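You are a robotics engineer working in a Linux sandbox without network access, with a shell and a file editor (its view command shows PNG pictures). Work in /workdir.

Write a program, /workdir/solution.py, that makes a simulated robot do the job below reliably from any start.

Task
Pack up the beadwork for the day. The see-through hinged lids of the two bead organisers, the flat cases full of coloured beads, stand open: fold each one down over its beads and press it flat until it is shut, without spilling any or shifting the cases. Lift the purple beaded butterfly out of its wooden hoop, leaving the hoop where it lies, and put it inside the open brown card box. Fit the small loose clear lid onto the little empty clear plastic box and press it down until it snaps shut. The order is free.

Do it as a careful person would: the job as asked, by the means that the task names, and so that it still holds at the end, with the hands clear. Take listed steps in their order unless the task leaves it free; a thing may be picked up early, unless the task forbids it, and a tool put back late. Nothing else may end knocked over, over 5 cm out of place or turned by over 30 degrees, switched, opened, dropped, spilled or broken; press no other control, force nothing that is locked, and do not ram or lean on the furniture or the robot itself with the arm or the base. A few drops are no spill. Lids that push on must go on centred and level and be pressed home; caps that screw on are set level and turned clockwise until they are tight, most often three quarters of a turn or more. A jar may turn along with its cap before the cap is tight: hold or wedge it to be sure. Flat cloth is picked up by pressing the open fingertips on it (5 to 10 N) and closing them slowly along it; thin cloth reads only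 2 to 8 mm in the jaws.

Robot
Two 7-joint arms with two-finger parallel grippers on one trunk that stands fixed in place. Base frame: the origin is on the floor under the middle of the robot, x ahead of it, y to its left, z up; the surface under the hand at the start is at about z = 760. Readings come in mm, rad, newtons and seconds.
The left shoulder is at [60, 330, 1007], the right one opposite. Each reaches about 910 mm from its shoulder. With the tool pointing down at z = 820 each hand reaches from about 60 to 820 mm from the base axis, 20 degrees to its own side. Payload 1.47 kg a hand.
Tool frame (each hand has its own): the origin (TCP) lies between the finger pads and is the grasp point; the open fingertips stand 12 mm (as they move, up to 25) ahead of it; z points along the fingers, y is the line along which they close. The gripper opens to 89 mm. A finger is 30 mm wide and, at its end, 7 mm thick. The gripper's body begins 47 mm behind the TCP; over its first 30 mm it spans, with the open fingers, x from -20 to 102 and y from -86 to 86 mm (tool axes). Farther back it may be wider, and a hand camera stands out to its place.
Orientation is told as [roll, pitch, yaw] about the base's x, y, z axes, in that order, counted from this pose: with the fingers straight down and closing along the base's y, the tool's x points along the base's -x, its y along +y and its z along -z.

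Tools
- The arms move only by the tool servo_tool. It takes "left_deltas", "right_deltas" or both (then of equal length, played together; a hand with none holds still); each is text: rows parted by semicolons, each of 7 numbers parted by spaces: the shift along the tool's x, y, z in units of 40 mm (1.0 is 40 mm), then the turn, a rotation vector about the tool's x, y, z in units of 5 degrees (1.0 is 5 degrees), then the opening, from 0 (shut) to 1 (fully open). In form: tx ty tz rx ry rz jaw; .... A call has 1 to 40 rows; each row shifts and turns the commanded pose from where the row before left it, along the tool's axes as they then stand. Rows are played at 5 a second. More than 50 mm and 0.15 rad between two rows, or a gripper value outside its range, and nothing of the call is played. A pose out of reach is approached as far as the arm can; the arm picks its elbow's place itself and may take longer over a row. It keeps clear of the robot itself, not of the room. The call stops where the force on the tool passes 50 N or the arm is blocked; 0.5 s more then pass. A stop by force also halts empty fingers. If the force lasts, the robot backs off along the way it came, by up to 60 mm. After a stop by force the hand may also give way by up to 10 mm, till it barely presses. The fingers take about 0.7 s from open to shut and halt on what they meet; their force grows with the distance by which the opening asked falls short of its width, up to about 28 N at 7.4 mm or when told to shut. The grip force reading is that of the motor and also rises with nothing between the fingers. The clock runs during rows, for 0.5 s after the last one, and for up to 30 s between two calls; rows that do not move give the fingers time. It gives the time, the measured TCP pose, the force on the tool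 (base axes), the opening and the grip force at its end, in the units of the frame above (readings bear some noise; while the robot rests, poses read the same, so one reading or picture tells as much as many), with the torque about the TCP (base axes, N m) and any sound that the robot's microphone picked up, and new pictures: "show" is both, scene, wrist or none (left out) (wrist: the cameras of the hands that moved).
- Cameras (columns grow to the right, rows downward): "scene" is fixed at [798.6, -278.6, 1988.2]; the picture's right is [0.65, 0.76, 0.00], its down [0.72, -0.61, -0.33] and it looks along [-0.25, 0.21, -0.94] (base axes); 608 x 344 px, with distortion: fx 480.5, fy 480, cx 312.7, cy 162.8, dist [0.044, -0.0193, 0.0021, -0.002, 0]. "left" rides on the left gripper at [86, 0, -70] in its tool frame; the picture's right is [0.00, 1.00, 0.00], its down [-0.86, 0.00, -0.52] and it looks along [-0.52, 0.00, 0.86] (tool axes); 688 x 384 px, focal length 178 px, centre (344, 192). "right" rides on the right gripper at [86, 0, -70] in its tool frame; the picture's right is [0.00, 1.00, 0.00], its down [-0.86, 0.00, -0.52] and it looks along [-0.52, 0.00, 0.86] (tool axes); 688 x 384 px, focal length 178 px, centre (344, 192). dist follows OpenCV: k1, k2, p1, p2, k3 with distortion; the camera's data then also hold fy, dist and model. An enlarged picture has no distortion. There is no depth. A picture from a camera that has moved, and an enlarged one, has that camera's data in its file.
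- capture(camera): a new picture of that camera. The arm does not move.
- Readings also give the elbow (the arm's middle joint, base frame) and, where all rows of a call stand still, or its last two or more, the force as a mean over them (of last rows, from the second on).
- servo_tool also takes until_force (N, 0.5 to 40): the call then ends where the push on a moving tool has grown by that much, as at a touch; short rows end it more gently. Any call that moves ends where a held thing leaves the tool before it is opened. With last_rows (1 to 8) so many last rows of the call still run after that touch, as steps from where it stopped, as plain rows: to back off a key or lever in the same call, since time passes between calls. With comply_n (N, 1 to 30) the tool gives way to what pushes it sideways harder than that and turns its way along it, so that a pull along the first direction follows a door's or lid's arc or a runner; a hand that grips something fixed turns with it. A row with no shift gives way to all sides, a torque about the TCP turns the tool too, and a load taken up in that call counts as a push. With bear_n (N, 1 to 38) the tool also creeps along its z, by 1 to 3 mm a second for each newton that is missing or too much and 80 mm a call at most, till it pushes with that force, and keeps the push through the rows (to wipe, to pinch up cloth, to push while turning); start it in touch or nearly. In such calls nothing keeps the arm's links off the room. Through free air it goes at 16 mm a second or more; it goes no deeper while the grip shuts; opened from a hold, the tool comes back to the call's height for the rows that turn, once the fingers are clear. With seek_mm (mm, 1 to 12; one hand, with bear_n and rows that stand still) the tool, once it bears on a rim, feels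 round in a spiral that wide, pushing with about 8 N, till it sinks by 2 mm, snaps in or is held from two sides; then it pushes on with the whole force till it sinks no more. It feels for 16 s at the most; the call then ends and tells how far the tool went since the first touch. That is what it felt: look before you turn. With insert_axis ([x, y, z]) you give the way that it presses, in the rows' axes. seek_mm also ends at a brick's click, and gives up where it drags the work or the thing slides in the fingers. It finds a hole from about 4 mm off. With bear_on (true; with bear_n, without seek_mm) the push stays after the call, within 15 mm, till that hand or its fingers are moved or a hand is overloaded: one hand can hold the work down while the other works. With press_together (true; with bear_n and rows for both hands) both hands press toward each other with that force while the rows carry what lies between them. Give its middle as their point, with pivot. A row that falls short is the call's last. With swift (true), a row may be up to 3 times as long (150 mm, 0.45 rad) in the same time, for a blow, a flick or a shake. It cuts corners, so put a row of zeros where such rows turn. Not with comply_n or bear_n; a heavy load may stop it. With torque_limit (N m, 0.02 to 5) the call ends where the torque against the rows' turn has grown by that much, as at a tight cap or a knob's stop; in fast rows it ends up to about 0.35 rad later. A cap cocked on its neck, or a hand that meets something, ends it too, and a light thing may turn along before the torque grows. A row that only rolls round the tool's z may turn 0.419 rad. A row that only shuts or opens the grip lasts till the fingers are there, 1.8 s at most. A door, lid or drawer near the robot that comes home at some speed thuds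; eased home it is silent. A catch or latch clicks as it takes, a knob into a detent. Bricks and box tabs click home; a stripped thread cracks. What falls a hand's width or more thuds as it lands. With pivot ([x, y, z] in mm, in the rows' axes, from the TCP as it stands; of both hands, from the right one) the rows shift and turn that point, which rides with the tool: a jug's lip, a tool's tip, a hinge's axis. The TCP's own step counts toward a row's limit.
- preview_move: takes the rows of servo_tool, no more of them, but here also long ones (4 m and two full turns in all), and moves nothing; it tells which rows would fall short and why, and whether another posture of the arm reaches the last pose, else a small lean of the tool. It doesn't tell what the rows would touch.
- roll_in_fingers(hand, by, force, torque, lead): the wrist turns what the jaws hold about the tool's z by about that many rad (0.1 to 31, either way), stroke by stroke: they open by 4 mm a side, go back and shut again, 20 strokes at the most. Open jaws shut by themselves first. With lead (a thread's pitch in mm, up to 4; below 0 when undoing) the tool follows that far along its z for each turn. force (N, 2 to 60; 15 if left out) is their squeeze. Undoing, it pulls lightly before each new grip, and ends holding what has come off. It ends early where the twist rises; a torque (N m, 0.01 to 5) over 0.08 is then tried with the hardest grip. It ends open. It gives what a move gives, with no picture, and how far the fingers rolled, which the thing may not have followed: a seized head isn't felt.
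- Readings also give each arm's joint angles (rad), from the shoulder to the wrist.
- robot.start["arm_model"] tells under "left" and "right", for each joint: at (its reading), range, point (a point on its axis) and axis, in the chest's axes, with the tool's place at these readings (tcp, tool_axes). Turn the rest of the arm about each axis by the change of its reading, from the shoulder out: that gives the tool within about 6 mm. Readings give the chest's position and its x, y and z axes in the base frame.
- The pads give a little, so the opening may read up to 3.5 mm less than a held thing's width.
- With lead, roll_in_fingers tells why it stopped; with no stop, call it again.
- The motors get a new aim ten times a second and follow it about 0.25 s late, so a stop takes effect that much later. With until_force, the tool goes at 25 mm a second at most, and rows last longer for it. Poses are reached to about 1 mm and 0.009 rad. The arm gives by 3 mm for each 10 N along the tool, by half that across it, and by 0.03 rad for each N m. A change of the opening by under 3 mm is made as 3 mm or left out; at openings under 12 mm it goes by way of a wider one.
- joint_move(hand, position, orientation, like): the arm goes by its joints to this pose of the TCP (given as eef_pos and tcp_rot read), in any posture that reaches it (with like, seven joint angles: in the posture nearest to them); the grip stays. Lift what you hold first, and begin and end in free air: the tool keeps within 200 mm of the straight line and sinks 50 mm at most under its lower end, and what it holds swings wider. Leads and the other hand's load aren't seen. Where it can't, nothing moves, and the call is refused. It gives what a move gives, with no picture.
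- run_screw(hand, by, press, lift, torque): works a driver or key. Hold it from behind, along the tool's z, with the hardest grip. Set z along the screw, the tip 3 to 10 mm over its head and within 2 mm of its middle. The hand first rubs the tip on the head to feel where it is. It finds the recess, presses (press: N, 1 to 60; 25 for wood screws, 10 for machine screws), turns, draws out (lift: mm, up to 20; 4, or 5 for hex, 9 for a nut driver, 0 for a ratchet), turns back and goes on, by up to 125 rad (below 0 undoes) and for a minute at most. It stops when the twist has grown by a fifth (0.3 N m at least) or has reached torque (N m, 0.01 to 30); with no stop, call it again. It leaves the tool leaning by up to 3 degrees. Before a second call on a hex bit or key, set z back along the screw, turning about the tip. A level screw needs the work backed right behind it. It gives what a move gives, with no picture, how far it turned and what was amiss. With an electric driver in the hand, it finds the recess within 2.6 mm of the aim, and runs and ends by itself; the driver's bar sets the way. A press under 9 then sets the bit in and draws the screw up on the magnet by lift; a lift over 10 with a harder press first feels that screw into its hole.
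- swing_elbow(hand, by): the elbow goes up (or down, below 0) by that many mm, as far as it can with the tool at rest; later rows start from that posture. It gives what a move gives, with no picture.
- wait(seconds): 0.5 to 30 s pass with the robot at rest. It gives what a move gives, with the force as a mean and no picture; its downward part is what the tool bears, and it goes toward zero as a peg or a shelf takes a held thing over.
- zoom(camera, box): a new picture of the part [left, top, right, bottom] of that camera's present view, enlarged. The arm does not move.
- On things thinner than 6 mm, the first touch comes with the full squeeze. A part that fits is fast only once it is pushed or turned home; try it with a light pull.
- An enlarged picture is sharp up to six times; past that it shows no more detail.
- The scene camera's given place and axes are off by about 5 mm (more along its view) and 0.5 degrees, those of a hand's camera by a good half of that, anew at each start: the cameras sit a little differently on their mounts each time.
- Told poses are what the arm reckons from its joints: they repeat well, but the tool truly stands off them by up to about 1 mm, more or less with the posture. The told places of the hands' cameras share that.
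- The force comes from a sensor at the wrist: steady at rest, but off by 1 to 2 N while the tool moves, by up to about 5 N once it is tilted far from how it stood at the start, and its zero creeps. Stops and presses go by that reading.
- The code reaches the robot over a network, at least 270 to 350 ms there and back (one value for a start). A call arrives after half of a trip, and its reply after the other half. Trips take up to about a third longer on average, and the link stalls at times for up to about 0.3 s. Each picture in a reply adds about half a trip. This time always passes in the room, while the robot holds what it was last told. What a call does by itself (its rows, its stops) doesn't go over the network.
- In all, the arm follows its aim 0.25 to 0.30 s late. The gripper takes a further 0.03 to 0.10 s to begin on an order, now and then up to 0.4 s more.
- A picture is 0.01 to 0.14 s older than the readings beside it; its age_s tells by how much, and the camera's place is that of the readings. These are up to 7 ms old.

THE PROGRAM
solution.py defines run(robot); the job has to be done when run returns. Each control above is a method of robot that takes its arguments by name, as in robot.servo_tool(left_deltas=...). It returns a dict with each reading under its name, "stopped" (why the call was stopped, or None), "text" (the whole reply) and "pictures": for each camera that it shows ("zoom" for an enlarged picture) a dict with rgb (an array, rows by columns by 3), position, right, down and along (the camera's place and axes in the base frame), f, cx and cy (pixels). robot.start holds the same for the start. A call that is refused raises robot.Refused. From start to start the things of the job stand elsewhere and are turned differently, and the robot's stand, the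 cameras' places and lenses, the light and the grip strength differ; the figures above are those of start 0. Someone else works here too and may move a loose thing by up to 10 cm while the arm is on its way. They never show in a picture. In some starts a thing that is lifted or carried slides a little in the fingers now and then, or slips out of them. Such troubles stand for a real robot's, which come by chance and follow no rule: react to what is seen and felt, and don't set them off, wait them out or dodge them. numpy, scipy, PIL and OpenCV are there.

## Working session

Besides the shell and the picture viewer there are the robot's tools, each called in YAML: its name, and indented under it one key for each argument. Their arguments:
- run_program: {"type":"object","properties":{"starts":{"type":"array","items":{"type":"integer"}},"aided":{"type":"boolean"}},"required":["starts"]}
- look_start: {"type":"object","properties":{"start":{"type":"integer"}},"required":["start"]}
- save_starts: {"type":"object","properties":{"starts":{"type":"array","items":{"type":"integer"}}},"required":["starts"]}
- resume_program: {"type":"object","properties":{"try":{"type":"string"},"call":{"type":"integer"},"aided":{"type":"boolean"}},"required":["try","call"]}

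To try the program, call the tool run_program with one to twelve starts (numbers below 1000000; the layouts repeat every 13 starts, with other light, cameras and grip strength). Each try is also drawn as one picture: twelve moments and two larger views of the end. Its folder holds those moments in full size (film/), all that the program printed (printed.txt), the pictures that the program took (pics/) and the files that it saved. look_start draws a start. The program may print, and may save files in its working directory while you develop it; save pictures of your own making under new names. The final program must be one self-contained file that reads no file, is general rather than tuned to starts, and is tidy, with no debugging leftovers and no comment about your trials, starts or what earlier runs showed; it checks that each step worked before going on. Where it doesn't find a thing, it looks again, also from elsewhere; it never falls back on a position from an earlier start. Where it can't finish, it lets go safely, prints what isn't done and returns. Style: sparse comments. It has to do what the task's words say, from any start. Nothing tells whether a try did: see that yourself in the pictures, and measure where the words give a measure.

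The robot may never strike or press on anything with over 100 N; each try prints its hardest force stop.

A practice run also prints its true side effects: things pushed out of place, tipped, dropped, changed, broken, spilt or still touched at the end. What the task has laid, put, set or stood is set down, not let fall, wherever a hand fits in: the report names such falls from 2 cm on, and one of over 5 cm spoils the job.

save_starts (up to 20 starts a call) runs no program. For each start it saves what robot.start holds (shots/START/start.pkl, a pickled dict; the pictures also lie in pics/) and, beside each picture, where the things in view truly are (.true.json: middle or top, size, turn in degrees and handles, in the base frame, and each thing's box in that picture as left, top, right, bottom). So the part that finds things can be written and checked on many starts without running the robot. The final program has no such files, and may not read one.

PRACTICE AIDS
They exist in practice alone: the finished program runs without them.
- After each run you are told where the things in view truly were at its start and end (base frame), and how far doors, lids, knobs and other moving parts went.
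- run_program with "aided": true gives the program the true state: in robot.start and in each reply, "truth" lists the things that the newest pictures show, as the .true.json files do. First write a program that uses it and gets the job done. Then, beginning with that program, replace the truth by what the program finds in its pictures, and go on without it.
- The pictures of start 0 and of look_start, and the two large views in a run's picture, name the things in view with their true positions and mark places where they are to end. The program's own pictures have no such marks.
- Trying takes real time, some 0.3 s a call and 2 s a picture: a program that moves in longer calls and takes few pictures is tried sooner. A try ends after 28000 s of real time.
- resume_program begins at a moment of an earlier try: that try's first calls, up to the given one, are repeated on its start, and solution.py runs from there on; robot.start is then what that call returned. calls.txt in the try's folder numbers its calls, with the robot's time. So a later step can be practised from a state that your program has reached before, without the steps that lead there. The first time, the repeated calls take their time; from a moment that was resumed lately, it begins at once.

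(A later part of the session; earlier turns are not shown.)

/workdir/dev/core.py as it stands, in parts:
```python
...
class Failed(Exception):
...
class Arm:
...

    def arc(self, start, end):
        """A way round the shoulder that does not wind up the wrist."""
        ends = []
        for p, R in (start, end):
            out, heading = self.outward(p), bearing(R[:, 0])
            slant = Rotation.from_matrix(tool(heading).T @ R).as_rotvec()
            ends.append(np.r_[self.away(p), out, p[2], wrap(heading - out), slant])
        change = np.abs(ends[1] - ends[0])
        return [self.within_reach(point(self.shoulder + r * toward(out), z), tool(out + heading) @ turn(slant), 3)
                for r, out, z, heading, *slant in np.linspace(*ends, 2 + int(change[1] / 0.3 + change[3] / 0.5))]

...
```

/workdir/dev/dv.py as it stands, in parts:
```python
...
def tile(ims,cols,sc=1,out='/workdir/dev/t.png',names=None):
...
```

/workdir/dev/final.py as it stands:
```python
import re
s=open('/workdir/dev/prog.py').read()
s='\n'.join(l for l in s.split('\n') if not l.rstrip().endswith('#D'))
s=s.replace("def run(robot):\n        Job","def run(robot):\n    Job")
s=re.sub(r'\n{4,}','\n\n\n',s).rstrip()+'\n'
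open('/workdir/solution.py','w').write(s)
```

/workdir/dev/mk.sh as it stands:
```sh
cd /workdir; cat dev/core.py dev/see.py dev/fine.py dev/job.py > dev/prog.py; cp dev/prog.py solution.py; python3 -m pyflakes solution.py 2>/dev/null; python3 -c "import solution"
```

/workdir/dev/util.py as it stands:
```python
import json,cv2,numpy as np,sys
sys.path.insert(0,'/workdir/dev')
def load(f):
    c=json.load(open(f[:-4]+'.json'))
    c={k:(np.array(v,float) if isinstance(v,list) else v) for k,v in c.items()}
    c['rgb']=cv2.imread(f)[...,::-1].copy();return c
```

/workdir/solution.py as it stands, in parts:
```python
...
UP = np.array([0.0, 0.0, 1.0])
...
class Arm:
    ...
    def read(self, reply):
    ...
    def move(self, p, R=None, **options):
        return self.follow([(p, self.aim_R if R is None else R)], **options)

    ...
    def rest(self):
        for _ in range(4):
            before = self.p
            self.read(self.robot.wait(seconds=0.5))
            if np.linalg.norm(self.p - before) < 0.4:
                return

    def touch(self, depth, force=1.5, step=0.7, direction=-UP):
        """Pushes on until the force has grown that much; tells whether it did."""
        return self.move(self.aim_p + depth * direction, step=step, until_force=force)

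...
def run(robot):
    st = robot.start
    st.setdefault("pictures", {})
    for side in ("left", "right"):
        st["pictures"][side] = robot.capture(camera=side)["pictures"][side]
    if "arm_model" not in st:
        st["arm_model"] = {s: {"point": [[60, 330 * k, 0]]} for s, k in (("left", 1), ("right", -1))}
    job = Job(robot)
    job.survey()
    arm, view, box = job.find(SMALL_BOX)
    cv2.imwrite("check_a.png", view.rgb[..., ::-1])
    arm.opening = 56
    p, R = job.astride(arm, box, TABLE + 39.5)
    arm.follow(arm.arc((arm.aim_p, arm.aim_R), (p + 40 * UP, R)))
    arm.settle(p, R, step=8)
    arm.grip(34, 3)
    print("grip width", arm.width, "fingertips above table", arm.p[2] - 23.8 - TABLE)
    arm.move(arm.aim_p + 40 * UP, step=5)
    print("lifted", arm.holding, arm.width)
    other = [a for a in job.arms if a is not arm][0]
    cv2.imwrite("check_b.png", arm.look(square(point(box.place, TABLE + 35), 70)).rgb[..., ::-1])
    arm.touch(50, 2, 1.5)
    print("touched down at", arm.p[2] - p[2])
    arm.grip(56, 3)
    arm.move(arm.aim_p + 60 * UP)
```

```bash
cd /workdir && cp solution.py dev/inspect_end.py && cp dev/final_v1.py solution.py && python3 - <<'E'
import sys,glob,pickle; sys.path.insert(0,'dev')
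from dv import *
ims=[cv2.imread(f'runs/{r}/check_{k}.png')[...,::-1] for r in ('055_start3008','056_start3012') for k in 'ab']
tile(ims,2,.8)
n=0
for f in sorted(glob.glob('runs/0*/joints.pkl')):
    J=pickle.load(open(f,'rb'))
    if len(J[0])<8: continue
    for side in ('left','right'):
        K=[j for j in J if j[1]==side]
        for a,b,c in zip(K,K[1:],K[2:]):
            if a[7]>10 and a[6]>4:
                n+=1
                if b[7]<0.6*a[7] and b[6]<a[6]+2.5: print(f[5:18],b[0],'z %.0f'%b[2][2],[(j[6],j[7]) for j in (a,b,c)])
print(n)
E
tail -8 runs/055_start3008/calls.txt
```

```text
026_start3/jo 13 z 822 [(9.4, 11.3), (9.4, 6.3), (9.4, 6.1)]
026_start3/jo 27 z 828 [(43.2, 26.6), (32.4, 0.1), (32.4, 0.0)]
026_start3/jo 30 z 828 [(43.2, 27.0), (33.8, 0.1), (33.8, 0.1)]
026_start5/jo 12 z 822 [(10.4, 13.6), (10.1, 8.0), (9.7, 7.6)]
028_start108/ 80 z 829 [(43.2, 25.5), (34.1, 0.0), (34.1, 0.1)]
028_start108/ 95 z 809 [(11.2, 12.6), (10.0, 7.1), (10.0, 6.5)]
028_start108/ 25 z 828 [(40.4, 19.9), (40.4, 0.0), (34.5, 0.1)]
028_start113/ 10 z 828 [(43.2, 26.8), (32.8, 0.0), (32.8, 0.1)]
028_start5/jo 18 z 819 [(10.4, 12.9), (7.2, 0.0), (7.2, 0.0)]
033_start110/ 19 z 839 [(43.3, 18.0), (33.5, 0.0), (33.5, 0.0)]
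033_start110/ 49 z 839 [(44.5, 19.9), (33.9, 0.1), (33.9, 0.2)]
033_start111/ 12 z 810 [(43.7, 22.5), (34.4, 0.0), (34.4, 0.1)]
033_start111/ 41 z 825 [(43.1, 26.6), (32.9, 0.1), (32.9, 0.0)]
035_start110/ 17 z 840 [(43.3, 20.1), (33.5, 0.0), (33.5, 0.1)]
035_start110/ 76 z 815 [(43.3, 19.9), (33.1, 0.1), (33.1, 0.1)]
035_start111/ 21 z 828 [(43.1, 26.5), (32.5, 0.1), (32.5, 0.0)]
035_start111/ 30 z 840 [(48.4, 26.5), (34.4, 0.0), (34.4, 0.1)]
037_start111/ 36 z 814 [(43.1, 26.7), (32.9, 0.0), (32.9, 0.1)]
037_start111/ 39 z 826 [(43.1, 26.9), (32.9, 0.1), (32.9, 0.0)]
037_start111/ 42 z 828 [(43.1, 24.3), (33.5, 0.0), (33.5, 0.0)]
038_start104/ 29 z 807 [(11.2, 11.9), (9.4, 7.0), (9.4, 7.0)]
038_start105/ 12 z 823 [(11.5, 12.9), (10.1, 7.3), (10.1, 6.7)]
038_start110/ 30 z 809 [(12.1, 10.7), (10.1, 6.4), (10.1, 6.7)]
038_start111/ 12 z 821 [(10.5, 11.2), (5.9, 0.0), (5.9, 0.0)]
038_start111/ 23 z 812 [(12.1, 13.6), (9.6, 7.7), (9.6, 7.4)]
038_start111/ 40 z 828 [(12.1, 14.0), (9.9, 7.3), (9.6, 7.0)]
039_start104/ 17 z 818 [(10.4, 12.9), (9.4, 6.9), (23.0, 0.0)]
039_start104/ 23 z 819 [(10.4, 10.9), (9.4, 6.5), (23.0, 0.0)]
039_start104/ 29 z 819 [(10.1, 12.8), (9.4, 6.0), (9.4, 6.2)]
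039_start104/ 35 z 822 [(11.2, 14.5), (9.4, 6.8), (9.4, 6.8)]
039_start112/ 12 z 815 [(11.5, 11.5), (6.8, 0.0), (6.8, 0.1)]
039_start5/jo 24 z 819 [(9.7, 12.1), (9.7, 6.8), (9.7, 5.7)]
039_start7/jo 37 z 808 [(11.3, 11.7), (10.1, 6.7), (10.5, 9.7)]
040_start104/ 15 z 816 [(10.4, 11.4), (8.6, 6.6), (8.6, 6.1)]
040_start104/ 27 z 817 [(10.4, 11.7), (9.4, 6.9), (8.6, 6.3)]
040_start104/ 31 z 816 [(10.4, 12.0), (8.6, 6.7), (8.6, 6.9)]
040_start105/ 19 z 816 [(12.4, 13.6), (6.8, 0.1), (6.8, 0.1)]
040_start105/ 23 z 820 [(12.1, 12.8), (9.5, 6.9), (9.2, 6.1)]
040_start105/ 31 z 807 [(12.1, 11.0), (7.2, 0.0), (7.2, 0.2)]
040_start105/ 35 z 819 [(12.4, 11.0), (10.1, 6.4), (10.1, 5.5)]
040_start105/ 43 z 819 [(12.4, 15.7), (6.8, 0.1), (6.8, 0.0)]
040_start105/ 47 z 823 [(12.4, 13.1), (10.1, 6.9), (9.5, 6.0)]
040_start105/ 55 z 820 [(12.1, 12.8), (9.5, 6.5), (9.5, 6.4)]
041_start139/ 23 z 823 [(10.9, 12.3), (9.5, 6.1), (10.1, 6.3)]
041_start139/ 10 z 828 [(43.1, 27.2), (33.9, 0.1), (33.9, 0.0)]
041_start141/ 19 z 822 [(11.3, 11.2), (9.8, 6.2), (9.4, 6.1)]
041_start145/ 18 z 823 [(10.8, 12.6), (9.6, 7.5), (9.2, 6.8)]
041_start149/ 21 z 821 [(10.8, 15.4), (7.6, 0.1), (7.6, 0.0)]
041_start149/ 26 z 823 [(10.1, 11.7), (9.5, 6.3), (9.5, 6.6)]
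042_start3/jo 47 z 880 [(10.1, 11.0), (9.4, 6.3), (9.4, 6.3)]
042_start4/jo 49 z 823 [(12.0, 10.6), (10.1, 6.1), (9.7, 5.3)]
042_start5/jo 58 z 820 [(10.8, 13.7), (9.7, 7.4), (9.7, 6.8)]
042_start5/jo 68 z 820 [(11.2, 12.5), (9.7, 7.3), (9.1, 7.2)]
042_start5/jo 98 z 819 [(11.6, 15.2), (8.7, 5.3), (8.7, 5.8)]
042_start5/jo 83 z 819 [(10.8, 13.4), (9.1, 7.1), (9.1, 6.8)]
044_start1/jo 14 z 823 [(9.9, 11.6), (9.2, 6.8), (9.2, 6.8)]
044_start12/j 40 z 819 [(11.6, 10.1), (9.9, 6.0), (9.7, 5.8)]
044_start3/jo 15 z 823 [(10.4, 12.4), (8.6, 6.1), (8.6, 6.2)]
044_start3/jo 27 z 845 [(10.4, 11.6), (9.4, 5.4), (9.4, 5.3)]
044_start5/jo 14 z 822 [(10.4, 13.0), (9.1, 7.6), (9.1, 7.1)]
044_start5/jo 22 z 822 [(10.8, 13.4), (9.7, 7.6), (9.1, 5.8)]
045_start2/jo 23 z 834 [(11.2, 11.8), (9.9, 7.0), (10.9, 11.2)]
045_start4/jo 17 z 823 [(12.0, 12.2), (10.1, 7.3), (10.1, 6.9)]
045_start5/jo 14 z 822 [(10.4, 12.6), (9.7, 5.2), (9.7, 6.0)]
046_start3/jo 10 z 800 [(43.2, 26.3), (32.8, 0.1), (32.8, 0.0)]
048_start10/j 15 z 828 [(43.3, 26.8), (33.9, 0.1), (33.9, 0.2)]
049_start10/j 13 z 827 [(43.3, 27.5), (34.3, 0.0), (34.3, 0.1)]
049_start2/jo 3 z 836 [(43.2, 23.4), (32.6, 0.1), (32.6, 0.0)]
050_start1/jo 12 z 814 [(43.3, 26.5), (32.8, 0.1), (32.8, 0.1)]
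2324
249 477.9 s wait
250 480.1 s servo_tool
251 482.6 s servo_tool
252 483.9 s wait
253 484.2 s zoom
254 491.0 s servo_tool
255 493.1 s servo_tool
256 494.3 s servo_tool
```

View /workdir/dev/t.png

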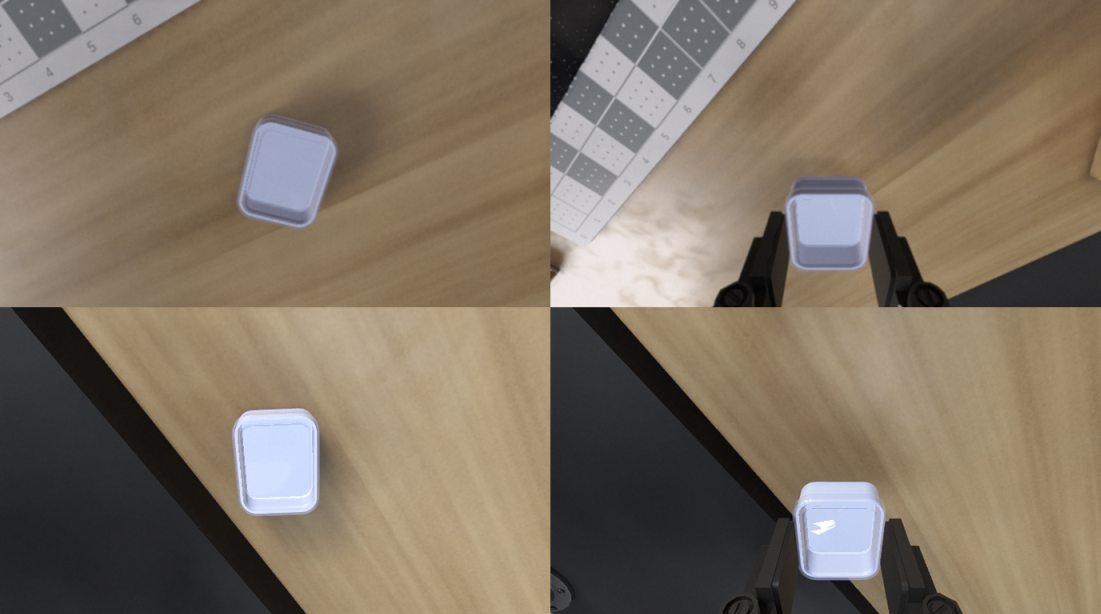

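```bash
cd /workdir && python3 - <<'E'
s=open('dev/inspect_end.py').read()
old=s[s.index('    print("lifted", arm.holding'):s.index('    arm.touch(50, 2, 1.5)')]
new='''    def rd(tag): print(tag, round(arm.reply["time_s"], 1), arm.width, arm.reply[arm.side + "_gripper_force"], arm.reply["stopped"])
    rd("lifted")
    for k in range(8):
        if not arm.holding:
            for _ in range(3):
                arm.rest(); rd("  rest")
        arm.move(arm.aim_p + (-25 if k % 2 == 0 else 25) * UP, step=5); rd("moved")
'''
open('solution.py','w').write(s.replace(old,new))
E
```

```text
(no output)
```

resume_program:
  try: "054_start3008"
  call: 225

```text
start 3008: the program ran to its end; ended at 507 s after 36 calls; force stops 0; side effects: none; picture: runs/057_start3008/film.png
truly, at the start (base frame, mm): cut bead organiser lid middle [659.0, -113.0, 831.0], turned to 91.0 degrees (shut 0.0, open 180.0); seed bead organiser lid middle [626.0, 189.0, 846.0], turned to 91.0 degrees (shut 0.0, open 180.0); beaded felt butterfly middle [778.0, 15.0, 777.0], turned -90.0 degrees; brown gift box top [288.0, -65.0, 761.0], turned 66.0 degrees; small findings box middle [378.0, 173.0, 769.0], turned 138.0 degrees; small findings box lid middle [430.0, -160.0, 763.0], turned -90.0 degrees; brown gift box middle [288.0, -65.0, 777.0], turned 66.0 degrees; tailor's chalk middle [562.0, -294.0, 763.0], turned -55.0 degrees; seed bead organiser middle [679.0, 140.0, 775.0], turned 47.0 degrees; black felt sheet middle [674.0, 52.0, 764.0], turned -90.0 degrees; coral floss skein middle [495.0, 512.0, 767.0], turned -92.0 degrees; teal floss skein middle [519.0, 510.0, 767.0], turned -89.0 degrees; yellow floss skein middle [543.0, 508.0, 767.0], turned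 -90.0 degrees; floss tray middle [545.0, 510.0, 771.0], turned -90.0 degrees
truly, at the end (base frame, mm): cut bead organiser lid middle [697.0, -73.0, 786.0], turned to -0.0 degrees (shut 0.0, open 180.0); seed bead organiser lid middle [679.0, 140.0, 786.0], turned to -0.0 degrees (shut 0.0, open 180.0); beaded felt butterfly middle [287.0, -63.0, 764.0], turned -29.0 degrees; brown gift box top [288.0, -65.0, 761.0], turned 66.0 degrees; small findings box middle [379.0, 171.0, 769.0], turned 139.0 degrees; small findings box lid middle [379.0, 171.0, 777.0], turned -41.0 degrees; spray bottle trigger middle [348.0, -747.0, 935.0], turned to -0.0 degrees (shut 0.0, open 20.0); brown gift box middle [288.0, -65.0, 777.0], turned 66.0 degrees; seed bead organiser middle [679.0, 140.0, 775.0], turned 47.0 degrees; black felt sheet middle [674.0, 52.0, 764.0], turned -90.0 degrees; spray bottle middle [385.0, -747.0, 870.0], turned 0.0 degrees; order card middle [245.0, -625.0, 760.0], turned -93.0 degrees; grid mat middle [708.0, 50.0, 761.0], turned -90.0 degrees; brown gift box lid middle [370.0, -630.0, 767.0], turned -90.0 degrees; rubber stamp middle [255.0, -740.0, 799.0], turned -10.0 degrees; coral floss skein middle [495.0, 512.0, 767.0], turned -92.0 degrees
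truly, parts that move: cut bead organiser lid turns from 0 (shut) to 180 (open) degrees: 91 at the start, -0 to 91 on the way, -0 at the end; seed bead organiser lid turns from 0 (shut) to 180 (open) degrees: 91 at the start, -0 to 91 on the way, -0 at the end; spray bottle trigger turns from 0 (shut) to 20 (open) degrees: -0 at the start, -0 to -0 on the way, -0 at the end; ink pad lid turns from 0 (shut) to 180 (open) degrees: 180 at the start, 180 to 180 on the way, 180 at the end
grip width 43.3 fingertips above table 15.300000000000068
lifted 481.9 43.3 24.9 None
moved 483.7 43.3 24.5 None
moved 485.6 43.3 24.8 None
moved 487.4 43.3 24.9 None
moved 489.3 43.3 24.9 None
moved 491.1 43.3 24.9 None
moved 493.0 43.3 24.9 None
moved 494.8 43.3 24.4 None
moved 496.7 43.3 24.8 None
touched down at -0.39999999999997726
```

```bash
cd /workdir && python3 - <<'E'
c=open('dev/core.py').read()
old='''    def arc(self, start, end):'''
new='''    def holds(self):
        """The grip's force may dip with the thing still there, which keeps the fingers apart."""
        if not self.holding:
            self.rest()
            self.holding |= self.width > self.opening + 1.5
        return self.holding

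    def arc(self, start, end):'''
assert c.count(old)==1
open('dev/core.py','w').write(c.replace(old,new))
j=open('dev/job.py').read()
a='''        if not arm.holding:
            self.known[shape].place'''
b='''        if not arm.holding:
            raise Failed("the fingers missed the butterfly")'''
assert j.count(a)==1 and j.count(b)==1
j=j.replace(a,a.replace('arm.holding','arm.holds()')).replace(b,b.replace('arm.holding','arm.holds()'))
open('dev/job.py','w').write(j)
E
sh dev/mk.sh && python3 dev/final.py && python3 -c "import solution" && diff dev/final_v1.py solution.py; cp solution.py dev/final_v2.py; grep -nE '#' solution.py | grep -v -- '-----'
```

```text
209a210,216
>     def holds(self):
>         """The grip's force may dip with the thing still there, which keeps the fingers apart."""
>         if not self.holding:
>             self.rest()
>             self.holding |= self.width > self.opening + 1.5
>         return self.holding
> 
743c750
<         if not arm.holding:
---
>         if not arm.holds():
880c887
<         if not arm.holding:
---
>         if not arm.holds():
433:    # Only changes of tint count for a clear thing, as a pattern may show through it.
769:                # The butterfly stays where it has got to: its hanging wings would wedge in the hoop.
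803:                # The arm gives outward under load; aiming inward keeps the case from sliding.
885:        # Drawn forward as it rises, in case a tail is tucked under the hoop.
894:        height = TABLE + 90  # its wings hang down
974:                # With one finger on the mat's edge they shut on top of it, and can draw it clear.
986:            # It leans on the box: the fingers take its lower end.
1076:            # Hook one corner of the lid over the box's, draw it home and lay the lid level.
1094:            # A fall may have left it upside down.
```

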